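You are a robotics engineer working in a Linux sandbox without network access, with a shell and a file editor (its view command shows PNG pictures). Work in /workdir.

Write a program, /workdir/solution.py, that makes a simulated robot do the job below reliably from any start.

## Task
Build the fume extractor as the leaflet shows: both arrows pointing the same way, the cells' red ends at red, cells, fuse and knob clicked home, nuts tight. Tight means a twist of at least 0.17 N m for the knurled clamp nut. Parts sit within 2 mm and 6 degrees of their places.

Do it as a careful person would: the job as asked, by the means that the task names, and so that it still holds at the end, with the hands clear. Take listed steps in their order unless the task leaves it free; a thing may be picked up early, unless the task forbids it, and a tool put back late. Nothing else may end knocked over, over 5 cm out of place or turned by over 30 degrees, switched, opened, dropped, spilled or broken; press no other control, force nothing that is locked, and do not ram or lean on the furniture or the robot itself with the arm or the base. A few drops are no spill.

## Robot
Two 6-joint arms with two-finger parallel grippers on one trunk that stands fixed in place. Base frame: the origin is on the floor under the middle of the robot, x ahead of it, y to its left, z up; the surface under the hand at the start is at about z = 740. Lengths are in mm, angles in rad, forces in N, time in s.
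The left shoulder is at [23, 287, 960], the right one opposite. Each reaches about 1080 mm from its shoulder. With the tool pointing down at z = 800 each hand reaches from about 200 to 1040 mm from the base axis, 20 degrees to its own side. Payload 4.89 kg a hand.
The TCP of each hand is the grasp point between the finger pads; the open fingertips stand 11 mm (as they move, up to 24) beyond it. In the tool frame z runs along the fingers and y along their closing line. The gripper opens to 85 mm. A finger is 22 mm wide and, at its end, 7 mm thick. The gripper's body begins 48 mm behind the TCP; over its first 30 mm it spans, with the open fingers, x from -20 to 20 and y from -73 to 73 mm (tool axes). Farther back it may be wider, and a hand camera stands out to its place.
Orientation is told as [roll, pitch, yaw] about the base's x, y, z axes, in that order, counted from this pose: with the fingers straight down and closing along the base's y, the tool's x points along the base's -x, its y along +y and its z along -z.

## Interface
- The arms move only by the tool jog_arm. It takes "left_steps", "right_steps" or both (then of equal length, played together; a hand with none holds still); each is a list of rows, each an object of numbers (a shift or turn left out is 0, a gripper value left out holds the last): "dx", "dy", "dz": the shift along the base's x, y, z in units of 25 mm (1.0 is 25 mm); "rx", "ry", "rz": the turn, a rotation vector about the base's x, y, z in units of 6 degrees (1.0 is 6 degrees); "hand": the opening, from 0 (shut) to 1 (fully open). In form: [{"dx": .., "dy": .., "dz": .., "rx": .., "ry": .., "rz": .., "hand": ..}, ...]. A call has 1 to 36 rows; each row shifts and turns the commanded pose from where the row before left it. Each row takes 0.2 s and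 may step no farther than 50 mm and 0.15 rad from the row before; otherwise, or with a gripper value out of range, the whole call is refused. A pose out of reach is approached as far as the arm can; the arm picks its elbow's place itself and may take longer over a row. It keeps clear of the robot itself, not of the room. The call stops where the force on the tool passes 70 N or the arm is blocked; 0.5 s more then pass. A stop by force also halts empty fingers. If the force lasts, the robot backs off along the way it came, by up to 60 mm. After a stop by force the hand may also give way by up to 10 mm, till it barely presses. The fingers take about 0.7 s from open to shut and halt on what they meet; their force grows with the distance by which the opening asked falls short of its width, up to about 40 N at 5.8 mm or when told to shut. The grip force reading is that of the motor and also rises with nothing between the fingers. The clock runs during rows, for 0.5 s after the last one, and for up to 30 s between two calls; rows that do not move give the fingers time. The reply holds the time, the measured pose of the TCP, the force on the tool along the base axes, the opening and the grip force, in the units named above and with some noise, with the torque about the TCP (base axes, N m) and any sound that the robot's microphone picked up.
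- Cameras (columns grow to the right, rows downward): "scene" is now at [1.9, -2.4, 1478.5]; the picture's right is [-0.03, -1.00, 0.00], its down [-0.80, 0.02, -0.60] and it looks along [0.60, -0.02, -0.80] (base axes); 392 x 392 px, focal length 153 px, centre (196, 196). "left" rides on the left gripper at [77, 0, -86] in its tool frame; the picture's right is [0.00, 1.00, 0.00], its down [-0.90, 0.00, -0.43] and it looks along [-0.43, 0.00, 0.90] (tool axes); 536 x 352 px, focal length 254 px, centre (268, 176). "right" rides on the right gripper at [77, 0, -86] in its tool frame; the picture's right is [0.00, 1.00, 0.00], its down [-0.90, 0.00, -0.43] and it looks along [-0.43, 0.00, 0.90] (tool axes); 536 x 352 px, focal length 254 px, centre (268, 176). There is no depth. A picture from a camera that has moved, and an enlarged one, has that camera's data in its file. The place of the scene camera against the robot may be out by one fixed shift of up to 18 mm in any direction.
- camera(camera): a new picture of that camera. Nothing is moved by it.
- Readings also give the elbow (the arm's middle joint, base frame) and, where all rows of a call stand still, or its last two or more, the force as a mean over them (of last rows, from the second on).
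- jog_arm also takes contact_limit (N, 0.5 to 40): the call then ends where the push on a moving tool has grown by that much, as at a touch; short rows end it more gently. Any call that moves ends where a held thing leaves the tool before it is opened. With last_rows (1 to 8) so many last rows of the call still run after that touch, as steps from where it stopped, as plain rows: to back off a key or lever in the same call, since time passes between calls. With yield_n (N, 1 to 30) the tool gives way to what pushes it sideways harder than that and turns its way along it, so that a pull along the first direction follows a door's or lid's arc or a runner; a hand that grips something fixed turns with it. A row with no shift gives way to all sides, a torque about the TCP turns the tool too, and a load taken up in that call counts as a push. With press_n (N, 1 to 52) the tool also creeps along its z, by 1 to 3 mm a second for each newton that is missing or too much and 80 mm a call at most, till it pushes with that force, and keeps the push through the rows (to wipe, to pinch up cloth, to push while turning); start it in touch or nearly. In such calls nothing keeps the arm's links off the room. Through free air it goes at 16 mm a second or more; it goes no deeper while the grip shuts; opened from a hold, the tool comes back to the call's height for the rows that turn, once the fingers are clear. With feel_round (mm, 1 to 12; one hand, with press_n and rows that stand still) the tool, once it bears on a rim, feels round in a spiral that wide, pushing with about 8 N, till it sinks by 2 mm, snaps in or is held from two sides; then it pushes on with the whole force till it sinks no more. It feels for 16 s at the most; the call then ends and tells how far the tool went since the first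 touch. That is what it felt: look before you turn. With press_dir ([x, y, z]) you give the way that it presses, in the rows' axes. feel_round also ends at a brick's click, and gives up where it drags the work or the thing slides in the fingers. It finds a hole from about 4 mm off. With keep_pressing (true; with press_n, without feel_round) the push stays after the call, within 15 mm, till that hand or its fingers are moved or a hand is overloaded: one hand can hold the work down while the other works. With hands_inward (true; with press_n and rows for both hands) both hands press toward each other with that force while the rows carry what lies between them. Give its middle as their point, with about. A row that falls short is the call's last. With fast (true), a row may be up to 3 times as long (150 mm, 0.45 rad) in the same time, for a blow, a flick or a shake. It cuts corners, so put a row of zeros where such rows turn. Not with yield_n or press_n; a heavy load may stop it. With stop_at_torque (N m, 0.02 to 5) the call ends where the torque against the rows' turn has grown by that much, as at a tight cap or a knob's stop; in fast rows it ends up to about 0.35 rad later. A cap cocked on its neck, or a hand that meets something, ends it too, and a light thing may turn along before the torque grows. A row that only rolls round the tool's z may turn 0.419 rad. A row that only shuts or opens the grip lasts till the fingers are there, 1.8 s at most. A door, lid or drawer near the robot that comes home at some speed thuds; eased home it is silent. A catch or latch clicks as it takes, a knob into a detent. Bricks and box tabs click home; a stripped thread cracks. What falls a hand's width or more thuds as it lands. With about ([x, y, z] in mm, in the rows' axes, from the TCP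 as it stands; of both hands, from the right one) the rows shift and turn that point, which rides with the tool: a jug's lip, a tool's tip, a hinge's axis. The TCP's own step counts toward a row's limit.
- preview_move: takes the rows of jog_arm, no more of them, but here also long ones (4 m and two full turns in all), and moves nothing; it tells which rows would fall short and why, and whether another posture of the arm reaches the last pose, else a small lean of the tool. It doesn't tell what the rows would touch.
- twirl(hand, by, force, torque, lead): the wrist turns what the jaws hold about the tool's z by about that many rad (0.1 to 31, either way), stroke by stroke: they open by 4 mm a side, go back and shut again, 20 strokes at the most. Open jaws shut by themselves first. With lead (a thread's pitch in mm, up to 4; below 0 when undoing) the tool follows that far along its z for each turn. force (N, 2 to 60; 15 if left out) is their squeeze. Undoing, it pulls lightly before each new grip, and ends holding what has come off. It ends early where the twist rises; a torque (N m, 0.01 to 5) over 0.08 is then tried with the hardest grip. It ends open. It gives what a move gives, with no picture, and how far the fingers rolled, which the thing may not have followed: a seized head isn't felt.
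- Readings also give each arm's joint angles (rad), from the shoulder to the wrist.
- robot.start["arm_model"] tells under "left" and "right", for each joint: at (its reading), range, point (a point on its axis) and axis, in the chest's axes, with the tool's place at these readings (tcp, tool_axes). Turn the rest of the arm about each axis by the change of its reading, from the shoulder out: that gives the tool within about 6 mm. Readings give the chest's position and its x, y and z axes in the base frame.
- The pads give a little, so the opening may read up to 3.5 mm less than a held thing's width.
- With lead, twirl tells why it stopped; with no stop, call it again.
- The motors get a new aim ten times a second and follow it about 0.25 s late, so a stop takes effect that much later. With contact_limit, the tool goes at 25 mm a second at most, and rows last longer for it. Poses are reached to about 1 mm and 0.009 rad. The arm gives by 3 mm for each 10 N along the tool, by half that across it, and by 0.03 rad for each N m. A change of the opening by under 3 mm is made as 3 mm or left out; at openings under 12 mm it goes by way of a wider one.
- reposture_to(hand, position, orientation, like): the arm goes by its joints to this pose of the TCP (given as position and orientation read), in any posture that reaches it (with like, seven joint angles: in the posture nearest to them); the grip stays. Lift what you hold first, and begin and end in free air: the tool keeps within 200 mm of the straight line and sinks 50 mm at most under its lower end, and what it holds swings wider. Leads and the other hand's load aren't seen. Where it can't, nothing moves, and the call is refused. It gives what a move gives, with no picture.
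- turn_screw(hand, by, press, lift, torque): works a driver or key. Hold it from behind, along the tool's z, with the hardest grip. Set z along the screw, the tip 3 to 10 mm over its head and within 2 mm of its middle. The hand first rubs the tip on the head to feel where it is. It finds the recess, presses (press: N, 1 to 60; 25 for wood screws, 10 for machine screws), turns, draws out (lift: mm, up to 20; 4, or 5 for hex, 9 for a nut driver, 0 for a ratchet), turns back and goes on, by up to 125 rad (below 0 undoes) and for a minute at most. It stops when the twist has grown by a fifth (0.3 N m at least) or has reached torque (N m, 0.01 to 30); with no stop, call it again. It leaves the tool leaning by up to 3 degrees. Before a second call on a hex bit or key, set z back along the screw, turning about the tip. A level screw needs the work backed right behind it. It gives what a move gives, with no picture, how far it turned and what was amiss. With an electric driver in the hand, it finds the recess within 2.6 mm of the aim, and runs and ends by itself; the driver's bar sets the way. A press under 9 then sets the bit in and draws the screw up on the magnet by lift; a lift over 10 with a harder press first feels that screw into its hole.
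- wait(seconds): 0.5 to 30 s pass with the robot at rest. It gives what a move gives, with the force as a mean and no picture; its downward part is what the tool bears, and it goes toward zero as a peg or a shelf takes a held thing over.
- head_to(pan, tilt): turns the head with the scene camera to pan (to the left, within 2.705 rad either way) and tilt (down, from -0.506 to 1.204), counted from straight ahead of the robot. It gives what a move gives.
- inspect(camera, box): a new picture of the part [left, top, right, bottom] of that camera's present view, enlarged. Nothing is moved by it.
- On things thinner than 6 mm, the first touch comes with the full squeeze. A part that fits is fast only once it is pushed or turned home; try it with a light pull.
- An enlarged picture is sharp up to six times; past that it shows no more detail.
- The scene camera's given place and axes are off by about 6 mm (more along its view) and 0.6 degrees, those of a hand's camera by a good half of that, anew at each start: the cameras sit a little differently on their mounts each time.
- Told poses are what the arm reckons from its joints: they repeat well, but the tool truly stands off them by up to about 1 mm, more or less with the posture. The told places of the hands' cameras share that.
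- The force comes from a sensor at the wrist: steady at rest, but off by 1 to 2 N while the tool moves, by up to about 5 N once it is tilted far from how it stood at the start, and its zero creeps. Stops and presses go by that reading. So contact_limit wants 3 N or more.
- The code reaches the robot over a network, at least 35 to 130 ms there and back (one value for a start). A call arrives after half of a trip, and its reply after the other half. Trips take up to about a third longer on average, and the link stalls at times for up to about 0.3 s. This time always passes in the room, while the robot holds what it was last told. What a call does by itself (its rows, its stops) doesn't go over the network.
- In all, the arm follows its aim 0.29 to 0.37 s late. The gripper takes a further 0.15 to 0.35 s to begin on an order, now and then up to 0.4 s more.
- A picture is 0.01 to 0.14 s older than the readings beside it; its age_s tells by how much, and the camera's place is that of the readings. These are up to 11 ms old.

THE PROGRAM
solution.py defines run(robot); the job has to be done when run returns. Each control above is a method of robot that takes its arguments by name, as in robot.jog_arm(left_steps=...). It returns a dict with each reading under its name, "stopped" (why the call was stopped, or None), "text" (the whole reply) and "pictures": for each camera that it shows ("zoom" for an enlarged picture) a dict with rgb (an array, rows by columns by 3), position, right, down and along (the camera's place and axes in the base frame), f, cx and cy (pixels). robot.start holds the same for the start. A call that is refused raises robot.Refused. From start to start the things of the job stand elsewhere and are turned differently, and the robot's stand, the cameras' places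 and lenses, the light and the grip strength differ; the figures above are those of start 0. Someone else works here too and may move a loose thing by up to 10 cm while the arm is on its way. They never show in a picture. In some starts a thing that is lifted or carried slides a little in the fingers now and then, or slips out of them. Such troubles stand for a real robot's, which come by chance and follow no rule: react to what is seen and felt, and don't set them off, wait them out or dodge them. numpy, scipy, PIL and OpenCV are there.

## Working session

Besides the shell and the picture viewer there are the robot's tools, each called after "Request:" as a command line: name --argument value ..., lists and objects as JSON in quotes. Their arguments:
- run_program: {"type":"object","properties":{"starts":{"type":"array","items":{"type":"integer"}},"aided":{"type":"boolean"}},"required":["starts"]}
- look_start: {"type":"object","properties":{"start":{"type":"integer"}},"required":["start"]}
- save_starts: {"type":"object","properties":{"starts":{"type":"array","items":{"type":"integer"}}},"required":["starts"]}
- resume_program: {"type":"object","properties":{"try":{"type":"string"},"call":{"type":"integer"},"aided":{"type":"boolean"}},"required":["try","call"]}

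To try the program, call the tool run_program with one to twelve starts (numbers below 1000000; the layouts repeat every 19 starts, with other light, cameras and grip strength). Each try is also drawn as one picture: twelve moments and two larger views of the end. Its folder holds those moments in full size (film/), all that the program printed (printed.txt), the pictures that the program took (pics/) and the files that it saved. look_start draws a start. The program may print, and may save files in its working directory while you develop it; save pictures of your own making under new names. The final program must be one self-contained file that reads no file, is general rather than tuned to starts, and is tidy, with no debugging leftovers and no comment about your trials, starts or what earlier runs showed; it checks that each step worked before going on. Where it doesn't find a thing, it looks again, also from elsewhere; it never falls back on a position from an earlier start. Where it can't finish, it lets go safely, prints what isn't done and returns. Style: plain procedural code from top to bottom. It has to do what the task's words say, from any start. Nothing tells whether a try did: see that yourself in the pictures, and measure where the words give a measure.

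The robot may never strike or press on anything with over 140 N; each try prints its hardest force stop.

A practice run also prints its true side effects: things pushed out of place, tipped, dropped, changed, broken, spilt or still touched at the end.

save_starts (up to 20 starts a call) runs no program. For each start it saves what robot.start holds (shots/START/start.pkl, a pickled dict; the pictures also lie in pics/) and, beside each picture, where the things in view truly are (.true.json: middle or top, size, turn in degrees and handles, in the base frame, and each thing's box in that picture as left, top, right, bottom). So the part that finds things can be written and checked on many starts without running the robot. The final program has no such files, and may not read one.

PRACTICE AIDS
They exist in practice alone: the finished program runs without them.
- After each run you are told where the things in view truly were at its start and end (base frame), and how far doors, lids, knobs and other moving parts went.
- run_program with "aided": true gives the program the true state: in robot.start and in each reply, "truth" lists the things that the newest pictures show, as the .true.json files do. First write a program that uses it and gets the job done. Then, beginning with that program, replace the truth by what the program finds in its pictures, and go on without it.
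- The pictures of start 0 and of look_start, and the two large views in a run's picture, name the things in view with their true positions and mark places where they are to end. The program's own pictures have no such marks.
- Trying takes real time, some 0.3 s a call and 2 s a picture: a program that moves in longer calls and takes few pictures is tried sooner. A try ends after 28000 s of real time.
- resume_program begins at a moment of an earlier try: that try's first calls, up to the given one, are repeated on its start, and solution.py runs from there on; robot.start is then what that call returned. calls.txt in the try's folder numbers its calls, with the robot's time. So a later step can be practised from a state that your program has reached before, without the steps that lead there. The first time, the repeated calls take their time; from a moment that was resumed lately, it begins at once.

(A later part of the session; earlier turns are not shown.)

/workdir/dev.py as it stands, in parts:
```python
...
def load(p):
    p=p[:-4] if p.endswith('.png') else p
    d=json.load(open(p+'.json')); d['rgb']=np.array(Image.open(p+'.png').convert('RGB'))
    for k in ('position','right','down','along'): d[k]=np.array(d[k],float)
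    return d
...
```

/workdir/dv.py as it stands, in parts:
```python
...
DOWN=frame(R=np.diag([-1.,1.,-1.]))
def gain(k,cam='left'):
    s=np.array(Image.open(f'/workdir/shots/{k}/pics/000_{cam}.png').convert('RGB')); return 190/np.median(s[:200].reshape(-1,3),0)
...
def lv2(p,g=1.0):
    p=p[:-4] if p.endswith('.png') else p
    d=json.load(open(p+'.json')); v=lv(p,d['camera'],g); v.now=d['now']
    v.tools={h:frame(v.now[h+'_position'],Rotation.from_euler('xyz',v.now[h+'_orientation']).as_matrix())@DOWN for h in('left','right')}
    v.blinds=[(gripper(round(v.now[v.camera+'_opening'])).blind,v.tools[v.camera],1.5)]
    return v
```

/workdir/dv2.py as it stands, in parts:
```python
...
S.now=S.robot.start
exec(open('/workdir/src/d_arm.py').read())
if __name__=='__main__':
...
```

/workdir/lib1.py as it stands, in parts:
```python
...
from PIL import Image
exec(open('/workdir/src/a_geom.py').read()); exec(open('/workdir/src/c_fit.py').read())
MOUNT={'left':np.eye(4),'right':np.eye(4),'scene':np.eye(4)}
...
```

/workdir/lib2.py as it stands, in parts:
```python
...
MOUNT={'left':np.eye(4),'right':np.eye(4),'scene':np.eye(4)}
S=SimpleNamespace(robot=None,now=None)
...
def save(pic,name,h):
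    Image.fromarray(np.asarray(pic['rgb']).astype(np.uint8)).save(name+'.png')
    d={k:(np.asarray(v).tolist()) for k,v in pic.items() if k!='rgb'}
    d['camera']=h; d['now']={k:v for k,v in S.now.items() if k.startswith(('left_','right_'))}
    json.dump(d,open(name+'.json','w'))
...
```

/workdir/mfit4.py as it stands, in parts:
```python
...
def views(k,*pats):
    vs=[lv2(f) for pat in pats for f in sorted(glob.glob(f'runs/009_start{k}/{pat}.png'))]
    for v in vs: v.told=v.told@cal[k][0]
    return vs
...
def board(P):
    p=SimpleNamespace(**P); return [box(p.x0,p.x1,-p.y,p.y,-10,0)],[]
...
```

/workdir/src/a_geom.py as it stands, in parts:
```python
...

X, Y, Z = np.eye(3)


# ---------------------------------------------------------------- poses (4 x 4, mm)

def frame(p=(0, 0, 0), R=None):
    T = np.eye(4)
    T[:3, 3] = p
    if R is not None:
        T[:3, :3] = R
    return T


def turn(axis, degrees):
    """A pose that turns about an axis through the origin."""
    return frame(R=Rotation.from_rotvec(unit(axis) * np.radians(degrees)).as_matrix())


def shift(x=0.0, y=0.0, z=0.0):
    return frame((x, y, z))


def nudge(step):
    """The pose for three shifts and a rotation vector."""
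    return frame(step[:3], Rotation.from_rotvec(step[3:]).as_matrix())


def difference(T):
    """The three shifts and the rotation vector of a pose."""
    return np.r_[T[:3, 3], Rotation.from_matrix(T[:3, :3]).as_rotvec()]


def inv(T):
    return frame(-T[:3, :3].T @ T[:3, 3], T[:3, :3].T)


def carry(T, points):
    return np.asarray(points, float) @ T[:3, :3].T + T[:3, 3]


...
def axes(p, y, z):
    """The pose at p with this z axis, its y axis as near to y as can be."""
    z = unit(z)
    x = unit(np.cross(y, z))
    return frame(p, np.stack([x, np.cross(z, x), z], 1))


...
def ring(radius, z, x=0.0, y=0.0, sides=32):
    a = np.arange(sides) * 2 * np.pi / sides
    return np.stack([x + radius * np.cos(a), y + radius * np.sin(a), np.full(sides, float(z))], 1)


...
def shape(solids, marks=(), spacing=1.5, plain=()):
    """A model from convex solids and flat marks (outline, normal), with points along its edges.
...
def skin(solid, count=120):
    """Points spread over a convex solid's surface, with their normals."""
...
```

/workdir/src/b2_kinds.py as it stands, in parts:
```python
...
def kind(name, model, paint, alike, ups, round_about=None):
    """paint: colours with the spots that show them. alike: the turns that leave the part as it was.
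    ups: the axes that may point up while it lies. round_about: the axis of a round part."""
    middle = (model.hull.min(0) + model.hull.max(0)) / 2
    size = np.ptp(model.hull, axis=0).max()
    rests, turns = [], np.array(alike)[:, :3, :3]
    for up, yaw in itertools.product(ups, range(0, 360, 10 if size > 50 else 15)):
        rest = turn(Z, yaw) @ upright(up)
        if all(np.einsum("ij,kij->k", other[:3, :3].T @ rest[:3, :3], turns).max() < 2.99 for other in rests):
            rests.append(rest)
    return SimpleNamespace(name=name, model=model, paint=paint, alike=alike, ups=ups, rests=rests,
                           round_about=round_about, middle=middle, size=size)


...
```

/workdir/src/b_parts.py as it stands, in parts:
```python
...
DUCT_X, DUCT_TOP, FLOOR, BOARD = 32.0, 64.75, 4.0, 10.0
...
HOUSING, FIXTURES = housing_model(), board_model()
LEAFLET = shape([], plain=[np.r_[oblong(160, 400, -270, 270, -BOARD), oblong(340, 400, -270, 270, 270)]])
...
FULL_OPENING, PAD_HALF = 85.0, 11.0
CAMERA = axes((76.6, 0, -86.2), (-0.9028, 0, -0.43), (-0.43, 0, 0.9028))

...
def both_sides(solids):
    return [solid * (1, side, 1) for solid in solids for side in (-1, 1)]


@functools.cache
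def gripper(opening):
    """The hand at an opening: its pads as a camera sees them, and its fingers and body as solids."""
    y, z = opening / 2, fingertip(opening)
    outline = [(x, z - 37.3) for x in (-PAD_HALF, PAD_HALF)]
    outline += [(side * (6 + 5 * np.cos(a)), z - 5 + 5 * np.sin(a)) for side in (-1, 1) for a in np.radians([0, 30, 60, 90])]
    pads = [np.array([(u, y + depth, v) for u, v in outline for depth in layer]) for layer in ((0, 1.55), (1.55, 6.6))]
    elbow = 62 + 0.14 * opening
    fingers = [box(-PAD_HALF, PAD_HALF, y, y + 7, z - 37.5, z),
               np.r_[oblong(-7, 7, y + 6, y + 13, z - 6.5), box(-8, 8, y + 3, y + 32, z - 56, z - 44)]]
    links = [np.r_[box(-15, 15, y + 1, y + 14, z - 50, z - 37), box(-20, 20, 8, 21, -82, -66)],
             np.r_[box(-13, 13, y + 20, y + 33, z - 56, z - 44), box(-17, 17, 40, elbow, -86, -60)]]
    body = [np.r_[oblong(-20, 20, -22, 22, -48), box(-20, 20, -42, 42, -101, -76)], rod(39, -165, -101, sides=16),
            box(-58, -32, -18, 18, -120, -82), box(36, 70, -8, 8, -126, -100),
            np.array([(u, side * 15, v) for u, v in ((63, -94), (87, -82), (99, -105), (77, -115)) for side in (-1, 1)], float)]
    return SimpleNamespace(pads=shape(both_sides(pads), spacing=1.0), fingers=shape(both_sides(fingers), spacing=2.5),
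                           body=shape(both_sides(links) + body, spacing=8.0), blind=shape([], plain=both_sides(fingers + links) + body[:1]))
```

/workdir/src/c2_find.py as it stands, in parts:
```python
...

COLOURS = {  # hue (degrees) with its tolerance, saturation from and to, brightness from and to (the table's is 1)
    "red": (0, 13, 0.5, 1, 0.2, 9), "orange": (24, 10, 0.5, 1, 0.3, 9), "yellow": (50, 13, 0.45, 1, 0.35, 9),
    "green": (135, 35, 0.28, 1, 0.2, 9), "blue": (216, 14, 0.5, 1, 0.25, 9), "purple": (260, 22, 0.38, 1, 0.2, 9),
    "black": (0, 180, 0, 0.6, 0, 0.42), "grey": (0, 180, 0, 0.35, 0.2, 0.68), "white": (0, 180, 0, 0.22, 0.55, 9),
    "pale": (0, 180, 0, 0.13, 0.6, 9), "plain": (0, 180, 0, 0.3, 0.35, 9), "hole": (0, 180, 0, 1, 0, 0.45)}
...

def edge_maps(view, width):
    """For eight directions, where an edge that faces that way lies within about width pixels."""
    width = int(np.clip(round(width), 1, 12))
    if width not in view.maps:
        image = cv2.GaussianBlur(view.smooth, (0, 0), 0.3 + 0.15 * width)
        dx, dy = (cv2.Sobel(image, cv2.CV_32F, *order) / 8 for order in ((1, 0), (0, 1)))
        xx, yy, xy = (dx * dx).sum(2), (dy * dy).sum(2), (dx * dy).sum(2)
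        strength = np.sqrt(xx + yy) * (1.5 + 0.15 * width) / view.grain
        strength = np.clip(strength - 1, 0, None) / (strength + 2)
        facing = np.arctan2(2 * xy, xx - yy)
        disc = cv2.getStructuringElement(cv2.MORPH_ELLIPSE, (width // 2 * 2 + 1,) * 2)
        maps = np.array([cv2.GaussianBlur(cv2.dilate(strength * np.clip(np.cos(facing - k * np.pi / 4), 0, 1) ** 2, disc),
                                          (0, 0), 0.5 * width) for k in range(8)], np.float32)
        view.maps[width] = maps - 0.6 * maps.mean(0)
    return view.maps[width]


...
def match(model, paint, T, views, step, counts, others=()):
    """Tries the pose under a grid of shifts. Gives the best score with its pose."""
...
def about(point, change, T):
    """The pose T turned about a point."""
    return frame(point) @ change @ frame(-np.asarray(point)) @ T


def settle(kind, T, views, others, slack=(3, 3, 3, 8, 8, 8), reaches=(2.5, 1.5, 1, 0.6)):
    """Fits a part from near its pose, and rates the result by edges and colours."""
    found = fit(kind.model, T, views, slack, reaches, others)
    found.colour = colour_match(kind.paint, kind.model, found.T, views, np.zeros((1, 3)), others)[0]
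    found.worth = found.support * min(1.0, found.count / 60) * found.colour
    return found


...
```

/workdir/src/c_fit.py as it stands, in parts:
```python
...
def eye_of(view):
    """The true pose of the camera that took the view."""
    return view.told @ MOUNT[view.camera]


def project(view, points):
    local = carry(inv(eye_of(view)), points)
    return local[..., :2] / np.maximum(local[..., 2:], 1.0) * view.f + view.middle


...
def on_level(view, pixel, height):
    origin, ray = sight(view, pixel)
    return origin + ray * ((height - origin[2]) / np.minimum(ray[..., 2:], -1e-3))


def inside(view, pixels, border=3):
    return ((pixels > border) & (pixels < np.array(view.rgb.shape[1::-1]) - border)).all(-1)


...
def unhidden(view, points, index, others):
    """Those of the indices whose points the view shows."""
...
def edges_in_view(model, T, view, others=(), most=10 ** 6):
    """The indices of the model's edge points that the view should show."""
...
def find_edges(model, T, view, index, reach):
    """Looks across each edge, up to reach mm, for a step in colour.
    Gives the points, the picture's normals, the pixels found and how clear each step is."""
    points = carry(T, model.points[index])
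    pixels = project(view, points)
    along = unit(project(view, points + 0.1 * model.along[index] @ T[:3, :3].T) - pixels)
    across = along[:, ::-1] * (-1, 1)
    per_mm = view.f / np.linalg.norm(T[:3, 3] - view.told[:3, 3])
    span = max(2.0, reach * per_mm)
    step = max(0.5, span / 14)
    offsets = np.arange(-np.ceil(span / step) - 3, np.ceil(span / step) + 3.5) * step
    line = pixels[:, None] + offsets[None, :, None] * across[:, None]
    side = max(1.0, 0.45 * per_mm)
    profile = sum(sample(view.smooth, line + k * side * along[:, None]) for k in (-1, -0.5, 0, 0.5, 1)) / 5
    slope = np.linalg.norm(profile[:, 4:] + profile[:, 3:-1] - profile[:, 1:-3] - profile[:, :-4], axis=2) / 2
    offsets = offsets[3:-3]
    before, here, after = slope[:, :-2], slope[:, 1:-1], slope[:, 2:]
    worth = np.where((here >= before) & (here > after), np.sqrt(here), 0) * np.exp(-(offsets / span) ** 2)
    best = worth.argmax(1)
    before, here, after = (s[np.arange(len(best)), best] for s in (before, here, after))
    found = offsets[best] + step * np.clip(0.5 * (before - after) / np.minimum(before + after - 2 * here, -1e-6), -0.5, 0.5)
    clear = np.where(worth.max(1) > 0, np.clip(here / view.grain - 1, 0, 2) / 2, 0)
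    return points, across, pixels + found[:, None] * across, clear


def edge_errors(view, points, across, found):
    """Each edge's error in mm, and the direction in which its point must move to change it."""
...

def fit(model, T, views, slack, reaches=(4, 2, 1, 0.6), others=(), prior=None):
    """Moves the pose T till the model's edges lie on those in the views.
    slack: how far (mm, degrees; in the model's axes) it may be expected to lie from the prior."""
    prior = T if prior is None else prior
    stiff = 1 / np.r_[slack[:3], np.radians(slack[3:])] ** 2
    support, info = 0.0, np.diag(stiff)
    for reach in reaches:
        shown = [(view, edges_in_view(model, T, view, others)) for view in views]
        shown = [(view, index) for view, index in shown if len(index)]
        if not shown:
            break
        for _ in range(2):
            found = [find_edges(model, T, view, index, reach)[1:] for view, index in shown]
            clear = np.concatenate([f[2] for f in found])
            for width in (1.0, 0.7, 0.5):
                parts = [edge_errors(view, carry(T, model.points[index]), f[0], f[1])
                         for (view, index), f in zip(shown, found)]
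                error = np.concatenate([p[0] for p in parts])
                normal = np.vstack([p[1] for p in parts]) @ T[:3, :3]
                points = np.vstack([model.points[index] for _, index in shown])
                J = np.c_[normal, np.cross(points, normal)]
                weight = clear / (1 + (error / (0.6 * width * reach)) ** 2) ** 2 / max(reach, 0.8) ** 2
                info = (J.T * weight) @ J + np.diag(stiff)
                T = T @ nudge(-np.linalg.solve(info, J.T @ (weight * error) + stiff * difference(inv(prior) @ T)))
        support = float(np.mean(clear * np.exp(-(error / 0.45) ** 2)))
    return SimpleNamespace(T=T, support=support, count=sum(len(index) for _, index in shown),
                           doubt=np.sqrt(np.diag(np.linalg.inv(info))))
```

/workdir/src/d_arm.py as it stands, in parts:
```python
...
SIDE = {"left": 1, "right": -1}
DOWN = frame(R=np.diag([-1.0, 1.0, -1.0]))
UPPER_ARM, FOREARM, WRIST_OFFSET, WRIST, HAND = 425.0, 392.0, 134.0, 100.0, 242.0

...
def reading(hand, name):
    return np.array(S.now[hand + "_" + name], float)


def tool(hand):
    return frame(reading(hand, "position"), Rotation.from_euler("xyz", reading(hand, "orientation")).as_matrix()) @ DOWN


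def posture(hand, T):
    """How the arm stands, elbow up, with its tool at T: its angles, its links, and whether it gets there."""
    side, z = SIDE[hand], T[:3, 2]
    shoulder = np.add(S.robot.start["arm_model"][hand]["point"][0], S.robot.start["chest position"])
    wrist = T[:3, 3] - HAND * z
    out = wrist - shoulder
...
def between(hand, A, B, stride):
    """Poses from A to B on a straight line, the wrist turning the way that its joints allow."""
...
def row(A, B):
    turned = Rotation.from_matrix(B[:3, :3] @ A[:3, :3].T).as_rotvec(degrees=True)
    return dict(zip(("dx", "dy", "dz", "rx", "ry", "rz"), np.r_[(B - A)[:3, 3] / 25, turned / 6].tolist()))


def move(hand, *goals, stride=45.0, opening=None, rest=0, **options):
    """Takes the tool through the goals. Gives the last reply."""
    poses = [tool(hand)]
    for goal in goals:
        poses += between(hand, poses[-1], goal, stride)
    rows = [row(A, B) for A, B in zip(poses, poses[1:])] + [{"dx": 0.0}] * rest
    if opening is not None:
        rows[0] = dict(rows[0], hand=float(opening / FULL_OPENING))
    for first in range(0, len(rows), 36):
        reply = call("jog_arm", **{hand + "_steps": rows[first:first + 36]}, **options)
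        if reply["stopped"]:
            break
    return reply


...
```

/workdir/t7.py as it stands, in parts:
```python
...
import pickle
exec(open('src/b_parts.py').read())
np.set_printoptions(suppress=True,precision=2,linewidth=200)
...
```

```bash
cd /workdir && python3 -c "
import json,numpy as np
np.set_printoptions(suppress=True,precision=2,linewidth=200)
L=json.load(open('runs/008_start0/log.json'))
for i,(s,n,c,p,j) in enumerate(L):
    if i<14 or 20<=i<28 or 40<=i<50 or 76<=i<100 or 126<=i: print(i,n,np.array(c),np.array(p)-c)
"
```

```text
0 1 [0.2 0.  0.  0.  0.  0. ] [ 0.   0.2 -0.2  0.   0.   0. ]
1 1 [0.4 0.  0.  0.  0.  0. ] [-0.2  0.2 -0.2  0.   0.   0. ]
2 1 [0.6 0.  0.  0.  0.  0. ] [0.2 0.2 0.2 0.  0.  0. ]
3 1 [0.8 0.  0.  0.  0.  0. ] [-0.   0.2  0.2  0.   0.   0. ]
4 1 [1. 0. 0. 0. 0. 0.] [-0.2  0.2  0.2  0.   0.   0. ]
5 1 [1.2 0.  0.  0.  0.  0. ] [0.3 0.1 0.2 0.  0.  0. ]
6 1 [1.4 0.  0.  0.  0.  0. ] [0.1 0.1 0.3 0.  0.  0. ]
7 1 [1.6 0.  0.  0.  0.  0. ] [-0.1  0.1  0.3  0.   0.   0. ]
8 1 [1.8 0.  0.  0.  0.  0. ] [-0.3  0.   0.3  0.   0.   0. ]
9 1 [2. 0. 0. 0. 0. 0.] [0.4 0.1 0.3 0.  0.  0. ]
10 1 [2.2 0.  0.  0.  0.  0. ] [0.2 0.  0.3 0.  0.  0. ]
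11 1 [2.4 0.  0.  0.  0.  0. ] [-0.   0.   0.3  0.   0.   0. ]
12 1 [2.6 0.  0.  0.  0.  0. ] [-0.2  0.   0.3  0.   0.   0. ]
13 1 [2.8 0.  0.  0.  0.  0. ] [-0.4  0.   0.3  0.   0.   0. ]
20 1 [3.8 0.  0.  0.  0.  0. ] [0.5 0.  0.3 0.  0.  0. ]
21 1 [3.6 0.  0.  0.  0.  0. ] [0.7 0.  0.3 0.  0.  0. ]
22 1 [3.4 0.  0.  0.  0.  0. ] [-0.2 -0.1  0.3  0.   0.   0. ]
23 1 [3.2 0.  0.  0.  0.  0. ] [ 0.  -0.1  0.2  0.   0.   0. ]
24 1 [3. 0. 0. 0. 0. 0.] [ 0.2 -0.1  0.3  0.   0.   0. ]
25 1 [2.8 0.  0.  0.  0.  0. ] [ 0.4 -0.1  0.3  0.   0.   0. ]
26 1 [2.6 0.  0.  0.  0.  0. ] [ 0.6 -0.1  0.3  0.   0.   0. ]
27 1 [2.4 0.  0.  0.  0.  0. ] [-0.   0.   0.5  0.   0.   0. ]
40 1 [1.3 0.  0.  0.  0.  0. ] [0.4 0.1 0.3 0.  0.  0. ]
41 1 [2.6 0.  0.  0.  0.  0. ] [0.  0.3 0.3 0.  0.  0. ]
42 1 [3.9 0.  0.  0.  0.  0. ] [-0.   0.1  0.4  0.   0.   0. ]
43 1 [5.2 0.  0.  0.  0.  0. ] [0.3 0.2 0.2 0.  0.  0. ]
44 1 [6.5 0.  0.  0.  0.  0. ] [-0.2  0.2  0.1  0.   0.   0. ]
45 1 [7.8 0.  0.  0.  0.  0. ] [0.3 0.  0.3 0.  0.  0. ]
46 1 [9.1 0.  0.  0.  0.  0. ] [-0.2  0.   0.3  0.   0.   0. ]
47 1 [10.4  0.   0.   0.   0.   0. ] [-0.3 -0.2  0.   0.   0.   0. ]
48 1 [11.7  0.   0.   0.   0.   0. ] [0.5 0.1 0.4 0.  0.  0. ]
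49 1 [13.  0.  0.  0.  0.  0.] [ 0.4 -0.2  0.4  0.   0.   0. ]
76 3 [0.1 0.  0.  0.  0.  0. ] [ 0.2 -0.1  0.5  0.   0.   0. ]
77 3 [0.2 0.  0.  0.  0.  0. ] [0.2 0.  0.5 0.  0.  0. ]
78 3 [0.3 0.  0.  0.  0.  0. ] [0.1 0.  0.6 0.  0.  0. ]
79 3 [0.4 0.  0.  0.  0.  0. ] [ 0.2 -0.1  0.8  0.   0.   0. ]
80 3 [0.5 0.  0.  0.  0.  0. ] [0.1 0.  0.8 0.  0.  0. ]
81 3 [0.6 0.  0.  0.  0.  0. ] [0.  0.  0.8 0.  0.  0. ]
82 3 [0.7 0.  0.  0.  0.  0. ] [0.  0.  0.8 0.  0.  0. ]
83 3 [0.8 0.  0.  0.  0.  0. ] [0.2 0.1 0.7 0.  0.  0. ]
84 3 [0.9 0.  0.  0.  0.  0. ] [0.1 0.1 0.6 0.  0.  0. ]
85 3 [1. 0. 0. 0. 0. 0.] [-0.   0.2  0.6  0.   0.   0. ]
86 5 [ 1.  0. -5.  0.  0.  0.] [-0.1  0.5  0.4  0.   0.   0. ]
87 5 [  1.   0. -10.   0.   0.   0.] [-0.1  0.3  0.1  0.   0.   0. ]
88 5 [  1.   0. -15.   0.   0.   0.] [-0.2  0.4  0.1  0.   0.   0. ]
89 5 [  1.   0. -20.   0.   0.   0.] [-0.   0.3  0.4  0.   0.   0. ]
90 5 [  1.   0. -25.   0.   0.   0.] [-0.   0.1  0.2  0.   0.   0. ]
91 5 [  1.   0. -30.   0.   0.   0.] [-0.1  0.4  0.1  0.   0.   0. ]
92 5 [  1.   0. -35.   0.   0.   0.] [0.1 0.2 0.5 0.  0.  0. ]
93 5 [  1.   0. -40.   0.   0.   0.] [0.1 0.2 0.4 0.  0.  0. ]
94 5 [  1.   0. -45.   0.   0.   0.] [0.2 0.1 0.3 0.  0.  0. ]
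95 5 [  1.   0. -50.   0.   0.   0.] [0.3 0.3 0.2 0.  0.  0. ]
96 1 [  1.    0.  -50.    0.    0.    0.1] [ 0.3  0.3  0.3  0.   0.  -0.1]
97 1 [  1.    0.  -50.    0.    0.    0.2] [ 0.3  0.3  0.2  0.   0.  -0.2]
98 1 [  1.    0.  -50.    0.    0.    0.3] [ 0.3  0.2  0.2  0.   0.  -0.3]
99 1 [  1.    0.  -50.    0.    0.    0.4] [0.3  0.3  0.2  0.   0.   0.12]
126 2 [  1.    0.  -50.    0.1   1.5   1.5] [ 0.2   0.4   0.2   0.19 -0.01 -0.01]
127 2 [  1.    0.  -50.    0.2   1.5   1.5] [ 0.2   0.3   0.4   0.09 -0.07 -0.01]
128 2 [  1.    0.  -50.    0.3   1.5   1.5] [ 0.2   0.2  -0.2   0.22 -0.12 -0.01]
129 2 [  1.    0.  -50.    0.4   1.5   1.5] [ 0.3   0.3   0.    0.23 -0.12 -0.01]
130 2 [  1.    0.  -50.    0.5   1.5   1.5] [ 0.3   0.3   0.1   0.19 -0.24 -0.12]
131 2 [  1.    0.  -50.    0.6   1.5   1.5] [ 0.3   0.3   0.2   0.03 -0.24 -0.12]
132 2 [  1.    0.  -50.    0.7   1.5   1.5] [ 0.2   0.4   0.2  -0.01 -0.18 -0.01]
133 2 [  1.    0.  -50.    0.8   1.5   1.5] [ 0.2   0.4   0.3  -0.11 -0.3  -0.12]
134 2 [  1.    0.  -50.    0.9   1.5   1.5] [ 0.3   0.2   0.3   0.07 -0.18 -0.07]
135 2 [  1.    0.  -50.    1.    1.5   1.5] [ 0.6   0.5   0.5   0.09  0.22 -0.07]
```

```bash
cd /workdir && python3 - <<'E'
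s=open('src/c2_find.py').read()
old=s[s.index("COLOURS = {"):s.index("def edge_maps")]
new='''COLOURS = {  # hue (degrees) with its tolerance, saturation from and to, brightness from and to (the table's is about 1)
    "red": (0, 13, 0.42, 1, 0.2, 9), "orange": (24, 10, 0.5, 1, 0.3, 9), "yellow": (50, 12, 0.45, 1, 0.35, 9),
    "green": (130, 30, 0.28, 1, 0.2, 9), "blue": (219, 14, 0.45, 1, 0.25, 9), "purple": (257, 18, 0.36, 1, 0.2, 9),
    "black": (0, 180, 0, 0.45, 0, 0.47), "grey": (0, 180, 0, 0.35, 0.28, 0.64), "white": (0, 180, 0, 0.22, 0.55, 9),
    "pale": (0, 180, 0, 0.13, 0.62, 9), "plain": (0, 180, 0, 0.3, 0.4, 9), "hole": (0, 180, 0, 1, 0, 0.48),
    "cloth": (0, 180, 0.35, 1, 0.1, 9)}


def tint(view, colour):
    """Where the view shows the colour."""
    if colour not in view.maps:
        hue, within, least, most, dark, bright = COLOURS[colour]
        h, s, v = cv2.split(cv2.cvtColor(view.smooth / 190, cv2.COLOR_RGB2HSV))
        v /= np.clip(np.percentile(v[::4, ::4], 85), 0.95, 1.4)
        found = (np.abs((h - hue + 180) % 360 - 180) <= within) & (s >= least) & (s <= most) & (v >= dark) & (v <= bright)
        view.maps[colour] = found.astype(np.float32)
    return view.maps[colour]


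'''
s=s.replace(old,new)
s=s.replace('''def settle(kind, T, views, others, slack=(3, 3, 3, 8, 8, 8), reaches=(2.5, 1.5, 1, 0.6)):
    """Fits a part from near its pose, and rates the result by edges and colours."""
    found = fit(kind.model, T, views, slack, reaches, others)''','''def settle(kind, T, views, others, slack=(3, 3, 3, 8, 8, 8), reaches=(2.5, 1.5, 1, 0.6), pivot=None):
    """Fits a part from near its pose, and rates the result by edges and colours."""
    found = fit(kind.model, T, views, slack, reaches, others, frame(kind.middle) if pivot is None else pivot)''')
open('src/c2_find.py','w').write(s)

s=open('src/c_fit.py').read()
old=s[s.index("def fit("):]
new='''def fit(model, T, views, slack, reaches=(4, 2, 1, 0.6), others=(), pivot=np.eye(4)):
    """Moves the pose T till the model's edges lie on those in the views.
    slack: how far (mm, degrees) it may be expected to move, in the axes that the pivot has in the model."""
    start = T @ pivot
    stiff = 1 / np.r_[slack[:3], np.radians(slack[3:])] ** 2
    support = 0.0
    for reach in reaches:
        shown = [(view, edges_in_view(model, T, view, others)) for view in views]
        shown = [(view, index) for view, index in shown if len(index)]
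        if not shown:
            break
        points = carry(inv(pivot), np.vstack([model.points[index] for _, index in shown]))
        for _ in range(2):
            found = [find_edges(model, T, view, index, reach) for view, index in shown]
            clear = np.concatenate([f[2] for f in found])
            for width in (1.0, 0.7, 0.5):
                parts = [edge_errors(view, carry(T, model.points[index]), f[0], f[1])
                         for (view, index), f in zip(shown, found)]
                error = np.concatenate([p[0] for p in parts])
                normal = np.vstack([p[1] for p in parts]) @ (T @ pivot)[:3, :3]
                J = np.c_[normal, np.cross(points, normal)]
                weight = clear / (1 + (error / (0.6 * width * reach)) ** 2) ** 2 / (0.6 * max(reach, 0.8)) ** 2
                pull = J.T @ (weight * error) + stiff * difference(inv(start) @ T @ pivot)
                T = T @ pivot @ nudge(-np.linalg.solve((J.T * weight) @ J + np.diag(stiff), pull)) @ inv(pivot)
        support = float(np.mean(clear * np.exp(-(error / 0.45) ** 2)))
    return SimpleNamespace(T=T, support=support, count=sum(len(index) for _, index in shown))
'''
s=s.replace(old,new)
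s=s.replace("    Gives the points, the picture's normals, the pixels found and how clear each step is.","    Gives the picture's normals, the pixels found and how clear each step is.")
s=s.replace("    return points, across, pixels + found[:, None] * across, clear","    return across, pixels + found[:, None] * across, clear")
open('src/c_fit.py','w').write(s)

s=open('src/b_parts.py').read()
old=s[s.index("    return SimpleNamespace(pads="):]
new='''    return SimpleNamespace(pads=shape(both_sides(pads), spacing=1.0), blind=shape([], plain=both_sides(fingers + links) + body[:1]),
                           fingers=crust(both_sides(fingers), 2.0), body=crust(both_sides(links) + body, 6.0),
                           whole=shape([], plain=both_sides(fingers + links) + body))
'''
s=s.replace(old,new)
s=s.replace('''@functools.cache
def gripper(opening):
    """The hand at an opening: its pads as a camera sees them, and its fingers and body as solids."""''','''def crust(solids, spacing):
    """Points all over the solids' faces and edges."""
    faces = [skin(solid, int(ConvexHull(solid).area / (1.5 * spacing) ** 2))[0] for solid in solids]
    return np.vstack([*solids, *faces, shape(solids, spacing=spacing).points])


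@functools.cache
def gripper(opening):
    """The hand at an opening: its pads as a camera sees them, what of it blocks the view, and points that must stay clear."""''')
s=s.replace("CAMERA = axes((76.6, 0, -86.2), (-0.9028, 0, -0.43), (-0.43, 0, 0.9028))","CAMERA = axes((76.6, 0, -86.2), (-0.9028, 0, -0.43), (-0.43, 0, 0.9028))")
open('src/b_parts.py','w').write(s)
E
python3 - <<'E'
import sys; sys.path.insert(0,'/workdir')
from dv import *
v=lv2('/workdir/runs/009_start0/housing_0'); 
for f in ['009_start0/housing_0','009_start1/housing_1','009_start6/housing_3','009_start10/housing_2','006_start0/h_right_3','006_start0/f_right_85']:
    v=lv2('/workdir/runs/'+f); print(f,difference(inv(CAMERA)@inv(v.tools[v.camera])@v.told)*[1,1,1,57.3,57.3,57.3])
t=time.time(); g=gripper(21); print(time.time()-t,len(g.fingers),len(g.body))
import pickle
s=pickle.load(open('/workdir/shots/3/start.pkl','rb')); print(s.keys()); print({k:(v if k!='rgb' else v.shape) for k,v in s['pictures']['left'].items()})
T=frame(s['left_position'])@DOWN; p=s['pictures']['left']; print(inv(T)@frame(p['position'],np.stack([p['right'],p['down'],p['along']],1)))
E
```

```text
009_start0/housing_0 [ 0.3   0.09  0.04 -0.02 -0.07  0.03]
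009_start1/housing_1 [ 0.31 -0.45 -0.28 -0.04  0.02  0.05]
009_start6/housing_3 [ 0.81  0.3  -0.18 -0.03  0.   -0.05]
009_start10/housing_2 [ 0.53 -0.68 -0.66 -0.04  0.02 -0.1 ]
006_start0/h_right_3 [-0.31 -0.13  0.27 -0.03 -0.01 -0.02]
006_start0/f_right_85 [ 0.08 -0.11  0.09  0.09 -0.02  0.01]
0.05437827110290527 2196 2171
dict_keys(['stopped', 'text', 'time', 'left_position', 'left_orientation', 'left_contact_force', 'left_ft_torque', 'left_opening', 'left_grip_force', 'left_joint angles', 'left_elbow', 'right_position', 'right_orientation', 'right_contact_force', 'right_ft_torque', 'right_opening', 'right_grip_force', 'right_joint angles', 'right_elbow', 'chest position', 'chest axes', 'head pan, tilt', 'pictures', 'arm_model'])
{'position': array([ 489.9,  203.3, 1189.1]), 'right': array([-0.,  1., -0.]), 'down': array([0.9 , 0.  , 0.43]), 'along': array([ 0.43, -0.  , -0.9 ]), 'f': 253.6, 'cx': 268.0, 'cy': 176.0, 'age_s': 0.028, 'rgb': (352, 536, 3)}
[[  0.    -0.9   -0.43  77.4 ]
 [  1.     0.    -0.     0.7 ]
 [  0.    -0.43   0.9  -86.7 ]
 [  0.     0.     0.     1.  ]]
```

```bash
cd /workdir && python3 - <<'E'
s=open('src/d_arm.py').read()
s=s.replace('''def tool(hand):
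    return frame(reading(hand, "position"), Rotation.from_euler("xyz", reading(hand, "orientation")).as_matrix()) @ DOWN
''','''def tool(hand):
    """The tool's pose, counted the way that its camera's place is."""
    R = Rotation.from_euler("xyz", reading(hand, "orientation")).as_matrix()
    return frame(reading(hand, "position") + S.offset[hand], R) @ DOWN


def opening(hand):
    return int(round(float(reading(hand, "opening"))))
''')
old=s[s.index("def move("):]
new='''def move(hand, *goals, stride=45.0, width=None, rest=0, **options):
    """Takes the tool through the goals, with a pause at each corner. Tells whether it was stopped."""
    rows, pose = [], tool(hand)
    for goal in goals:
        poses = [pose] + between(hand, pose, goal, stride)
        rows += [STILL] * bool(rows) + [row(A, B) for A, B in zip(poses, poses[1:])]
        pose = goal
    rows += [STILL] * rest
    if width is not None:
        rows[0] = dict(rows[0], hand=float(width / FULL_OPENING))
    return any(call("jog_arm", **{hand + "_steps": rows[first:first + 36]}, **options)["stopped"]
               for first in range(0, len(rows), 36))


def set_grip(hand, width):
    call("jog_arm", **{hand + "_steps": [{"hand": float(np.clip(width / FULL_OPENING, 0, 1))}]})
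'''
s=s.replace(old,new)
s=s.replace('UPPER_ARM, FOREARM,','STILL = {"dx": 0.0}\nUPPER_ARM, FOREARM,')
open('src/d_arm.py','w').write(s)
E
cat > src/e_room.py <<'E'


# ---------------------------------------------------------------- what is in the way

MAP_CORNER, MAP_SIZE, REACHES = np.array([-480, -700]), (900, 1400), np.array([0, 1, 2, 3, 4, 6, 9])
LINK_SKIN = 50 * np.r_[ring(1, 0, sides=10), ring(0.7, -0.7, sides=8), [-Z]]


def things(without=None):
    """The models and poses of all that is known to lie about."""
    return [(HOUSING, S.housing), (FIXTURES, S.board), (LEAFLET, S.board)] + [
        (part.kind.model, part.T) for part in S.parts if part is not without and part.T is not None]


def map_cell(points):
    cell = np.round(np.asarray(points)[..., :2] - S.board[:2, 3] - MAP_CORNER).astype(int)
    return np.clip(cell[..., 0], 0, MAP_SIZE[0] - 1), np.clip(cell[..., 1], 0, MAP_SIZE[1] - 1)


def map_places(x, y):
    return np.stack(np.meshgrid(x, y, indexing="ij"), -1) + S.board[:2, 3] + MAP_CORNER


def table_height():
    return S.board[2, 3] - BOARD


def obstacles(without=None):
    """The height of everything, millimetre by millimetre, and the greatest height within each of the reaches."""
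    heights = S.cloth + np.float32(table_height())
    for model, T in things(without):
        for corners, planes in zip(model.corners, model.planes):
            corners, normals = carry(T, corners), planes[:, :3] @ T[:3, :3].T
            x, y = map_cell(corners)
            covered = np.zeros((np.ptp(x) + 1, np.ptp(y) + 1), np.uint8)
            cv2.fillConvexPoly(covered, cv2.convexHull(np.c_[y - y.min(), x - x.min()].astype(np.int32)), 1)
            up = normals[:, 2] > 0.2
            places = map_places(np.arange(x.min(), x.max() + 1), np.arange(y.min(), y.max() + 1))
            tops = ((normals @ T[:3, 3] - planes[:, 3])[up] - places @ normals[up, :2].T) / normals[up, 2]
            region = heights[x.min():x.max() + 1, y.min():y.max() + 1]
            np.maximum(region, covered * np.minimum(tops.min(2, initial=9999), corners[:, 2].max()), out=region)
    return np.array([cv2.dilate(heights, cv2.getStructuringElement(cv2.MORPH_ELLIPSE, (2 * r + 1,) * 2)) for r in REACHES])


def clearance(room, points):
    """About how near the points come to anything, up to the largest reach; below 0 if they are inside."""
    x, y = map_cell(points)
    above = (points[:, 2] - room[:, x, y]).min(1)
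    return min(above[0], REACHES[-1], np.hypot(REACHES[:-1], np.maximum(above[1:], 0)).min())


def arm_clearance(room, hand, T, width):
    """The clearance of the gripper's body and the arm's links; below 0 also where the arm does not get there."""
    arm = posture(hand, T)
    if not arm.good:
        return -1.0
    spine = np.vstack([np.linspace(a, b, 2 + int(np.linalg.norm(b - a) / 30)) for a, b in arm.links])
    return clearance(room, np.r_[carry(T, gripper(width).body), (spine[:, None] + LINK_SKIN).reshape(-1, 3)])


def in_free_air(room, hand, T, width, load=np.zeros((0, 3))):
    lower = shift(z=-8) @ T
    return arm_clearance(room, hand, lower, width) > 5 and clearance(room, carry(lower, np.r_[gripper(width).fingers, load])) > 8


def travel(hand, goal, width=None, rest=0):
    """Takes the tool to the goal: straight up as far as needed, across, and straight down."""
    other = "left" if hand == "right" else "right"
    if S.working == other:
        S.working = None
        travel(other, PARKED[other])
    S.working = None if goal is PARKED[hand] else hand
    room, start, widest = obstacles(), tool(hand), max(opening(hand), round(width or 0))
    load = np.zeros((0, 3)) if S.held is None else carry(inv(S.held.G), S.held.kind.crust)
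    for level in np.arange(min(start[2, 3], goal[2, 3]), table_height() + 330, 15):
        up, over = (shift(z=max(0, level - T[2, 3])) @ T for T in (start, goal))
        if all(in_free_air(room, hand, T, widest, load) for T in [up] + between(hand, up, over, 20)):
            break
    if up[2, 3] > start[2, 3] and move(hand, up, stride=30):
        return False
    stopped = move(hand, over, width=width, rest=rest if over[2, 3] == goal[2, 3] else 0)
    if not stopped and over[2, 3] > goal[2, 3]:
        stopped = move(hand, goal, stride=25, rest=rest)
    return not stopped and np.linalg.norm((tool(hand) - goal)[:3, 3]) < 4


PARKED = {hand: shift(330, 560 * side, 1040) @ DOWN for hand, side in SIDE.items()}


# ---------------------------------------------------------------- taking pictures

def view_of(camera, shot):
    rgb = np.asarray(shot["rgb"])
    R = Rotation.from_matrix(np.stack([shot["right"], shot["down"], shot["along"]], 1)).as_matrix()
    smooth = cv2.GaussianBlur((rgb * S.gain[camera]).astype(np.float32), (0, 0), 0.7)
    blinds = [(gripper(opening(hand)).whole, tool(hand), 2.0) for hand in SIDE if hand != camera]
    blinds += [(gripper(opening(camera)).blind, tool(camera), 1.5)] if camera in SIDE else []
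    return SimpleNamespace(camera=camera, rgb=rgb, smooth=smooth, told=frame(shot["position"], R), f=shot["f"],
                           middle=np.array([shot["cx"], shot["cy"]]), blinds=blinds, grain=3.0, maps={})


def viewpoint(hand, T):
    """Where a picture would be taken from with the tool at T."""
    shot = S.robot.start["pictures"][hand]
    return SimpleNamespace(camera=hand, rgb=shot["rgb"], told=T @ CAMERA, f=shot["f"], middle=np.array([shot["cx"], shot["cy"]]),
                           blinds=[(gripper(opening(hand)).blind, T, 1.5)])


def picture(hand, points=None, border=0.0):
    """A new view from a hand's camera, enlarged round the points and a border (mm) if there are any."""
    if points is None:
        shot = call("camera", camera=hand)["pictures"][hand]
    else:
        wide = viewpoint(hand, tool(hand))
        size = np.array(wide.rgb.shape[1::-1])
        pixels = np.clip(project(wide, np.vstack([points + border * step for step in (X, -X, Y, -Y, Z, -Z)])), 0, size)
        span = size * np.clip((np.ptp(pixels, axis=0) / size).max(), 1 / 6, 1)
        corner = np.clip((pixels.min(0) + pixels.max(0) - span) / 2, 0, size - span)
        shot = call("inspect", camera=hand, box=np.r_[corner, corner + span].tolist())["pictures"]["zoom"]
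    R = np.stack([shot["right"], shot["down"], shot["along"]], 1)
    S.offset[hand] = (frame(shot["position"], R) @ inv(CAMERA))[:3, 3] - reading(hand, "position")
    return view_of(hand, shot)


def aimed(point, distance, yaw, tilt=0.0):
    """The tool's pose that puts a point a little above the middle of the picture, clear of the fingers."""
    T = turn(Z, yaw) @ turn(Y, -tilt) @ DOWN
    return frame(point - carry(T @ CAMERA, (0, -0.07 * distance, distance))) @ T


def nearer_hand(point):
    return "left" if point[1] > 0 else "right"


def look_at(point, size, hand, part=None, count=2, first=0.0):
    """Close views of a place from well apart directions, the first from about the given yaw."""
    room, others, views, used = obstacles(), things(part), [], []
    spots = point + 0.3 * size * np.r_[ring(1, 0, sides=6), [Z]]
    for _ in range(count):
        options = []
        for yaw, tilt, distance in itertools.product(range(-150, 151, 30), (0, 15), (150 + size, 210 + size)):
            T = aimed(point, distance, yaw, tilt)
            if all(abs(yaw - other) >= 60 for other in used) and in_free_air(room, hand, T, opening(hand)):
                shown = len(unhidden(viewpoint(hand, T), spots, np.arange(len(spots)), others))
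                swing = abs(abs(yaw - used[-1]) - 90) if used else abs(yaw - first)
                options.append((swing - 30 * shown + distance - tilt, yaw, T))
        if not options:
            break
        _, yaw, T = min(options, key=lambda option: option[0])
        used.append(yaw)
        travel(hand, T, rest=2)
        views.append(picture(hand, spots, 0.45 * size + 8))
    return views


# ---------------------------------------------------------------- finding the housing and truing the cameras

def biggest_blob(mask):
    count, labels, stats, middles = cv2.connectedComponentsWithStats(mask.astype(np.uint8))
    return middles[1 + stats[1:, cv2.CC_STAT_AREA].argmax()] if count > 1 else None


def pads_seen(hand):
    """The pose of the hand's own pads in its camera."""
    pads = gripper(opening(hand)).pads
    view = picture(hand, carry(tool(hand), pads.hull), 9)
    view.blinds = []
    rough = match(pads, [("black", *skin(pads.corners[0])), ("black", *skin(pads.corners[1]))], tool(hand), [view], 1.2, (6, 6, 6))[1]
    found = fit(pads, rough, [view], (4, 4, 4, 0.4, 0.4, 0.4), (2, 1.2, 0.7, 0.5))
    return SimpleNamespace(seen=inv(eye_of(view)) @ found.T, told=view.told, support=found.support)


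def housing_seen(hand, step=1.5):
    """Fits the housing to a new picture, from about where it was."""
    view = picture(hand, carry(S.housing, HOUSING.hull), 10)
    others = things()[1:] + ([] if S.held is None else [(S.held.kind.model, tool(hand) @ inv(S.held.G))])
    rough = match(HOUSING, (), S.housing, [view], step, (4, 4, 4), others)[1]
    found = fit(HOUSING, rough, [view], (3, 3, 3, 1, 1, 1), (2.5, 1.5, 1, 0.6), others)
    return SimpleNamespace(T=found.T, seen=inv(eye_of(view)) @ found.T, told=view.told, support=found.support)


def true_camera(hand, pads, sightings):
    """Sets the camera's mount so that it sees the pads on the hand, and the housing in one place from everywhere."""
    def errors(x):
        mount, housing = nudge(x[:6]), S.housing @ nudge(x[6:])
        rows = [x[:6] / (5, 5, 5, 0.008, 0.008, 0.008)]
        rows += [difference(CAMERA @ mount @ p.seen) / (0.15, 0.1, 0.25, 0.01, 0.01, 0.01) for p in pads]
        rows += [difference(inv(housing) @ s.told @ mount @ s.seen) / (0.5, 0.5, 0.6, 0.003, 0.003, 0.002) for s in sightings]
        return np.concatenate(rows)

    x = least_squares(errors, np.zeros(12), loss="soft_l1", x_scale=np.tile(np.repeat([1, 0.005], 3), 2)).x
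    MOUNT[hand] = nudge(x[:6])
    S.housing = S.board = S.housing @ nudge(x[6:])
E
cat > src/f_start.py <<'E'


def find_housing(views):
    """The housing's pose from wide views, if one of them shows it."""
    paint = [("orange", *skin(HOUSING.corners[0])), ("black", *skin(HOUSING.corners[1]))]
    for view in views:
        pixel = biggest_blob(cv2.morphologyEx(tint(view, "orange"), cv2.MORPH_OPEN, np.ones((3, 3))))
        if pixel is not None:
            place = on_level(view, pixel, TABLE + 30) - 20 * Z
            rough = [match(HOUSING, paint, frame(place) @ turn(Z, yaw), [view], 5, (9, 9, 2)) for yaw in range(0, 360, 6)]
            T = match(HOUSING, paint, max(rough, key=lambda r: r[0])[1], [view], 2, (3, 3, 4))[1]
            found = fit(HOUSING, T, [view], (5, 5, 5, 0.5, 0.5, 3))
            if found.support > 0.25:
                return found.T
    return None


def wake(robot):
    S.robot, S.now, S.working, S.held, S.parts = robot, robot.start, None, None, []
    S.offset = {hand: np.zeros(3) for hand in SIDE}
    S.cloth = np.zeros(MAP_SIZE, np.float32)
    S.gain = {camera: 190 / np.median(np.reshape(shot["rgb"][:200], (-1, 3)), 0) for camera, shot in robot.start["pictures"].items()}
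    MOUNT.update({camera: np.eye(4) for camera in S.gain})


def get_ready():
    """Finds the housing and trues both cameras on it. Gives the wide views taken on the way, or None."""
    pads = {hand: [pads_seen(hand)] for hand in SIDE}
    S.housing = S.board = np.eye(4)
    for hand in SIDE:
        true_camera(hand, pads[hand], [])
    views = sorted((picture(hand) for hand in SIDE), key=lambda view: -tint(view, "orange").sum())
    S.housing = S.board = find_housing(views)
    if S.housing is None:
        return None
    views, S.working = [], "left"
    for hand in ("right", "left"):
        sightings = []
        for yaw, tilt in ((-90, 0), (-45, 15), (0, 0), (45, 15), (90, 0)):
            goal = aimed(carry(S.housing, 30 * Z), 240, yaw, tilt)
            if in_free_air(obstacles(), hand, goal, 85) and travel(hand, goal, rest=3):
                sightings.append(housing_seen(hand, 2.0))
                views.append(picture(hand))
        set_grip(hand, 30)
        pads[hand].append(pads_seen(hand))
        set_grip(hand, FULL_OPENING)
        true_camera(hand, [p for p in pads[hand] if p.support > 0.3], [s for s in sightings if s.support > 0.3])
    return views
E
python3 - <<'E'
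s=open('/workdir/src/a_geom.py').read()
s=s.replace("X, Y, Z = np.eye(3)\n","X, Y, Z = np.eye(3)\nTABLE = 740.0\nS = SimpleNamespace()  # the robot, its last readings, and what is known of the scene\nMOUNT = {}  # for each camera, how it truly sits against its told pose\n")
open('/workdir/src/a_geom.py','w').write(s)
s=open('/workdir/src/b2_kinds.py').read()
s=s.replace("round_about=round_about, middle=middle, size=size)","round_about=round_about, middle=middle, size=size, crust=crust(model.corners, 4.0))")
open('/workdir/src/b2_kinds.py','w').write(s)
E
git init -q 2>/dev/null; mv src/b2_kinds.py src/bb_kinds.py; mv src/b_parts.py src/ba_parts.py; mv src/c2_find.py src/cb_find.py; mv src/c_fit.py src/ca_fit.py; ls src
cat > devtail.py <<'E'

# ======== development tail (not part of the final program)
import json as _json, os as _os, time as _time, pickle as _pickle, glob as _glob
from PIL import Image as _Image
np.set_printoptions(suppress=True, precision=2, linewidth=220)
_log = open('log.txt', 'w'); _N = SimpleNamespace(calls=0, pics=0, t0=_time.time())
def log(*a):
    print(f"[{S.now['time']:6.1f} c{_N.calls}]", *a, file=_log, flush=True)
def say(*a):
    log(*a); print(*a)
def d6(T): return difference(T) * [1, 1, 1, 57.3, 57.3, 57.3]
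def brief(h, o):
    extra = [l for l in o['text'].split('\n') if l and not l.startswith(('left_', 'right_', 'time', 'chest', 'head', 'truth'))]
    p = carry(inv(S.housing), tool(h)[:3, 3]) if getattr(S, 'housing', None) is not None else 0
    return f"{h[0]} p={np.round(p,1)} o={np.degrees(o[h+'_orientation']).round(1)} F={o[h+'_contact_force']} M={o[h+'_ft_torque']} w={o[h+'_opening']} g={o[h+'_grip_force']} {' | '.join(extra)}"
_call = call
def call(name, **a):
    o = _call(name, **a); _N.calls += 1
    if 'left_position' in o:
        h = a.get('hand') or ('left' if 'left_steps' in a else 'right' if 'right_steps' in a else S.working or 'left')
        opts = {k: (np.round(v, 2).tolist() if k == 'press_dir' else v) for k, v in a.items() if not k.endswith('steps') and k != 'hand'}
        log('  ', name, len(a.get(h + '_steps', [])), opts or '', brief(h, o))
    return o
def overlay(view, items, others=(), s=1.5):
    im = cv2.resize(np.ascontiguousarray(view.rgb).astype(np.uint8), None, fx=s, fy=s, interpolation=cv2.INTER_CUBIC)
    for k, (m, T) in enumerate(items):
        for u in project(view, carry(T, m.points[edges_in_view(m, T, view, others)])):
            cv2.circle(im, (int((u[0] * s - 0.5) * 16), int((u[1] * s - 0.5) * 16)), 12, [(0, 255, 0), (0, 255, 255), (255, 0, 255)][k % 3], -1, cv2.LINE_AA, 4)
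    return im
def show(tag, views, items, others=()):
    _N.pics += 1
    name = f"o{_N.pics:03d}_{tag.replace(' ', '_')}.jpg"
    if views: _Image.fromarray(np.hstack([overlay(v, items, others) for v in views[:3]])).save(name, quality=88)
    return name
def layout(): return int(_os.getcwd().split('start')[-1].split('_')[0])
def truth():
    th = {}
    for f in _glob.glob(f'/workdir/shots/{layout() % 19}/pics/*.true.json'):
        for t in _json.load(open(f))['things']: th[(t['name'], tuple(t['centre']))] = t
    return list(th.values())
E
cat > build.py <<'E'
"""build.py [experiment.py] : joins src into solution.py, with the development tail and an experiment if one is named"""
import sys, glob
s=''.join(open(f).read() for f in sorted(glob.glob('/workdir/src/*.py')))
if len(sys.argv)>1:
    s+=open('/workdir/devtail.py').read()
    for f in sys.argv[1:]: s+='\n'+open(f).read()
open('/workdir/solution.py','w').write(s); compile(s,'solution.py','exec'); print(s.count('\n'),'lines')
E
cat > x1.py <<'E'
_ps=pads_seen
def pads_seen(h):
    r=_ps(h); say(h,'pads',round(r.support,2),d6(CAMERA@MOUNT[h]@r.seen)); return r
_hs=housing_seen
def housing_seen(h,*a):
    r=_hs(h,*a); say(h,'housing',round(r.support,2),d6(r.T)); return r
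_tc=true_camera
def true_camera(h,p,s):
    _tc(h,p,s); say(h,'mount',d6(MOUNT[h]),'H',d6(S.housing))
    for q in p: say('   pad res',d6(CAMERA@MOUNT[h]@q.seen))
    for q in s: say('   hous res',d6(inv(S.housing)@q.told@MOUNT[h]@q.seen))
def run(robot):
    wake(robot); views=get_ready()
    for hand,y in (('left',200),('left',0),('right',-180)):
        for yaw in (0,70*SIDE[hand]):
            travel(hand,aimed(carry(S.board,(-100,y,0)),380,yaw,-10),rest=2); views.append(picture(hand))
    for v in views: v.blinds=[(None,T,m) for _,T,m in v.blinds]; v.maps={}
    _pickle.dump((MOUNT,S.housing,S.gain,views),open('survey.pkl','wb'))
    say('time',S.now['time'],_time.time()-_N.t0)
E
python3 build.py x1.py
```

```text
a_geom.py
ba_parts.py
bb_kinds.py
ca_fit.py
cb_find.py
d_arm.py
e_room.py
f_start.py
963 lines
```

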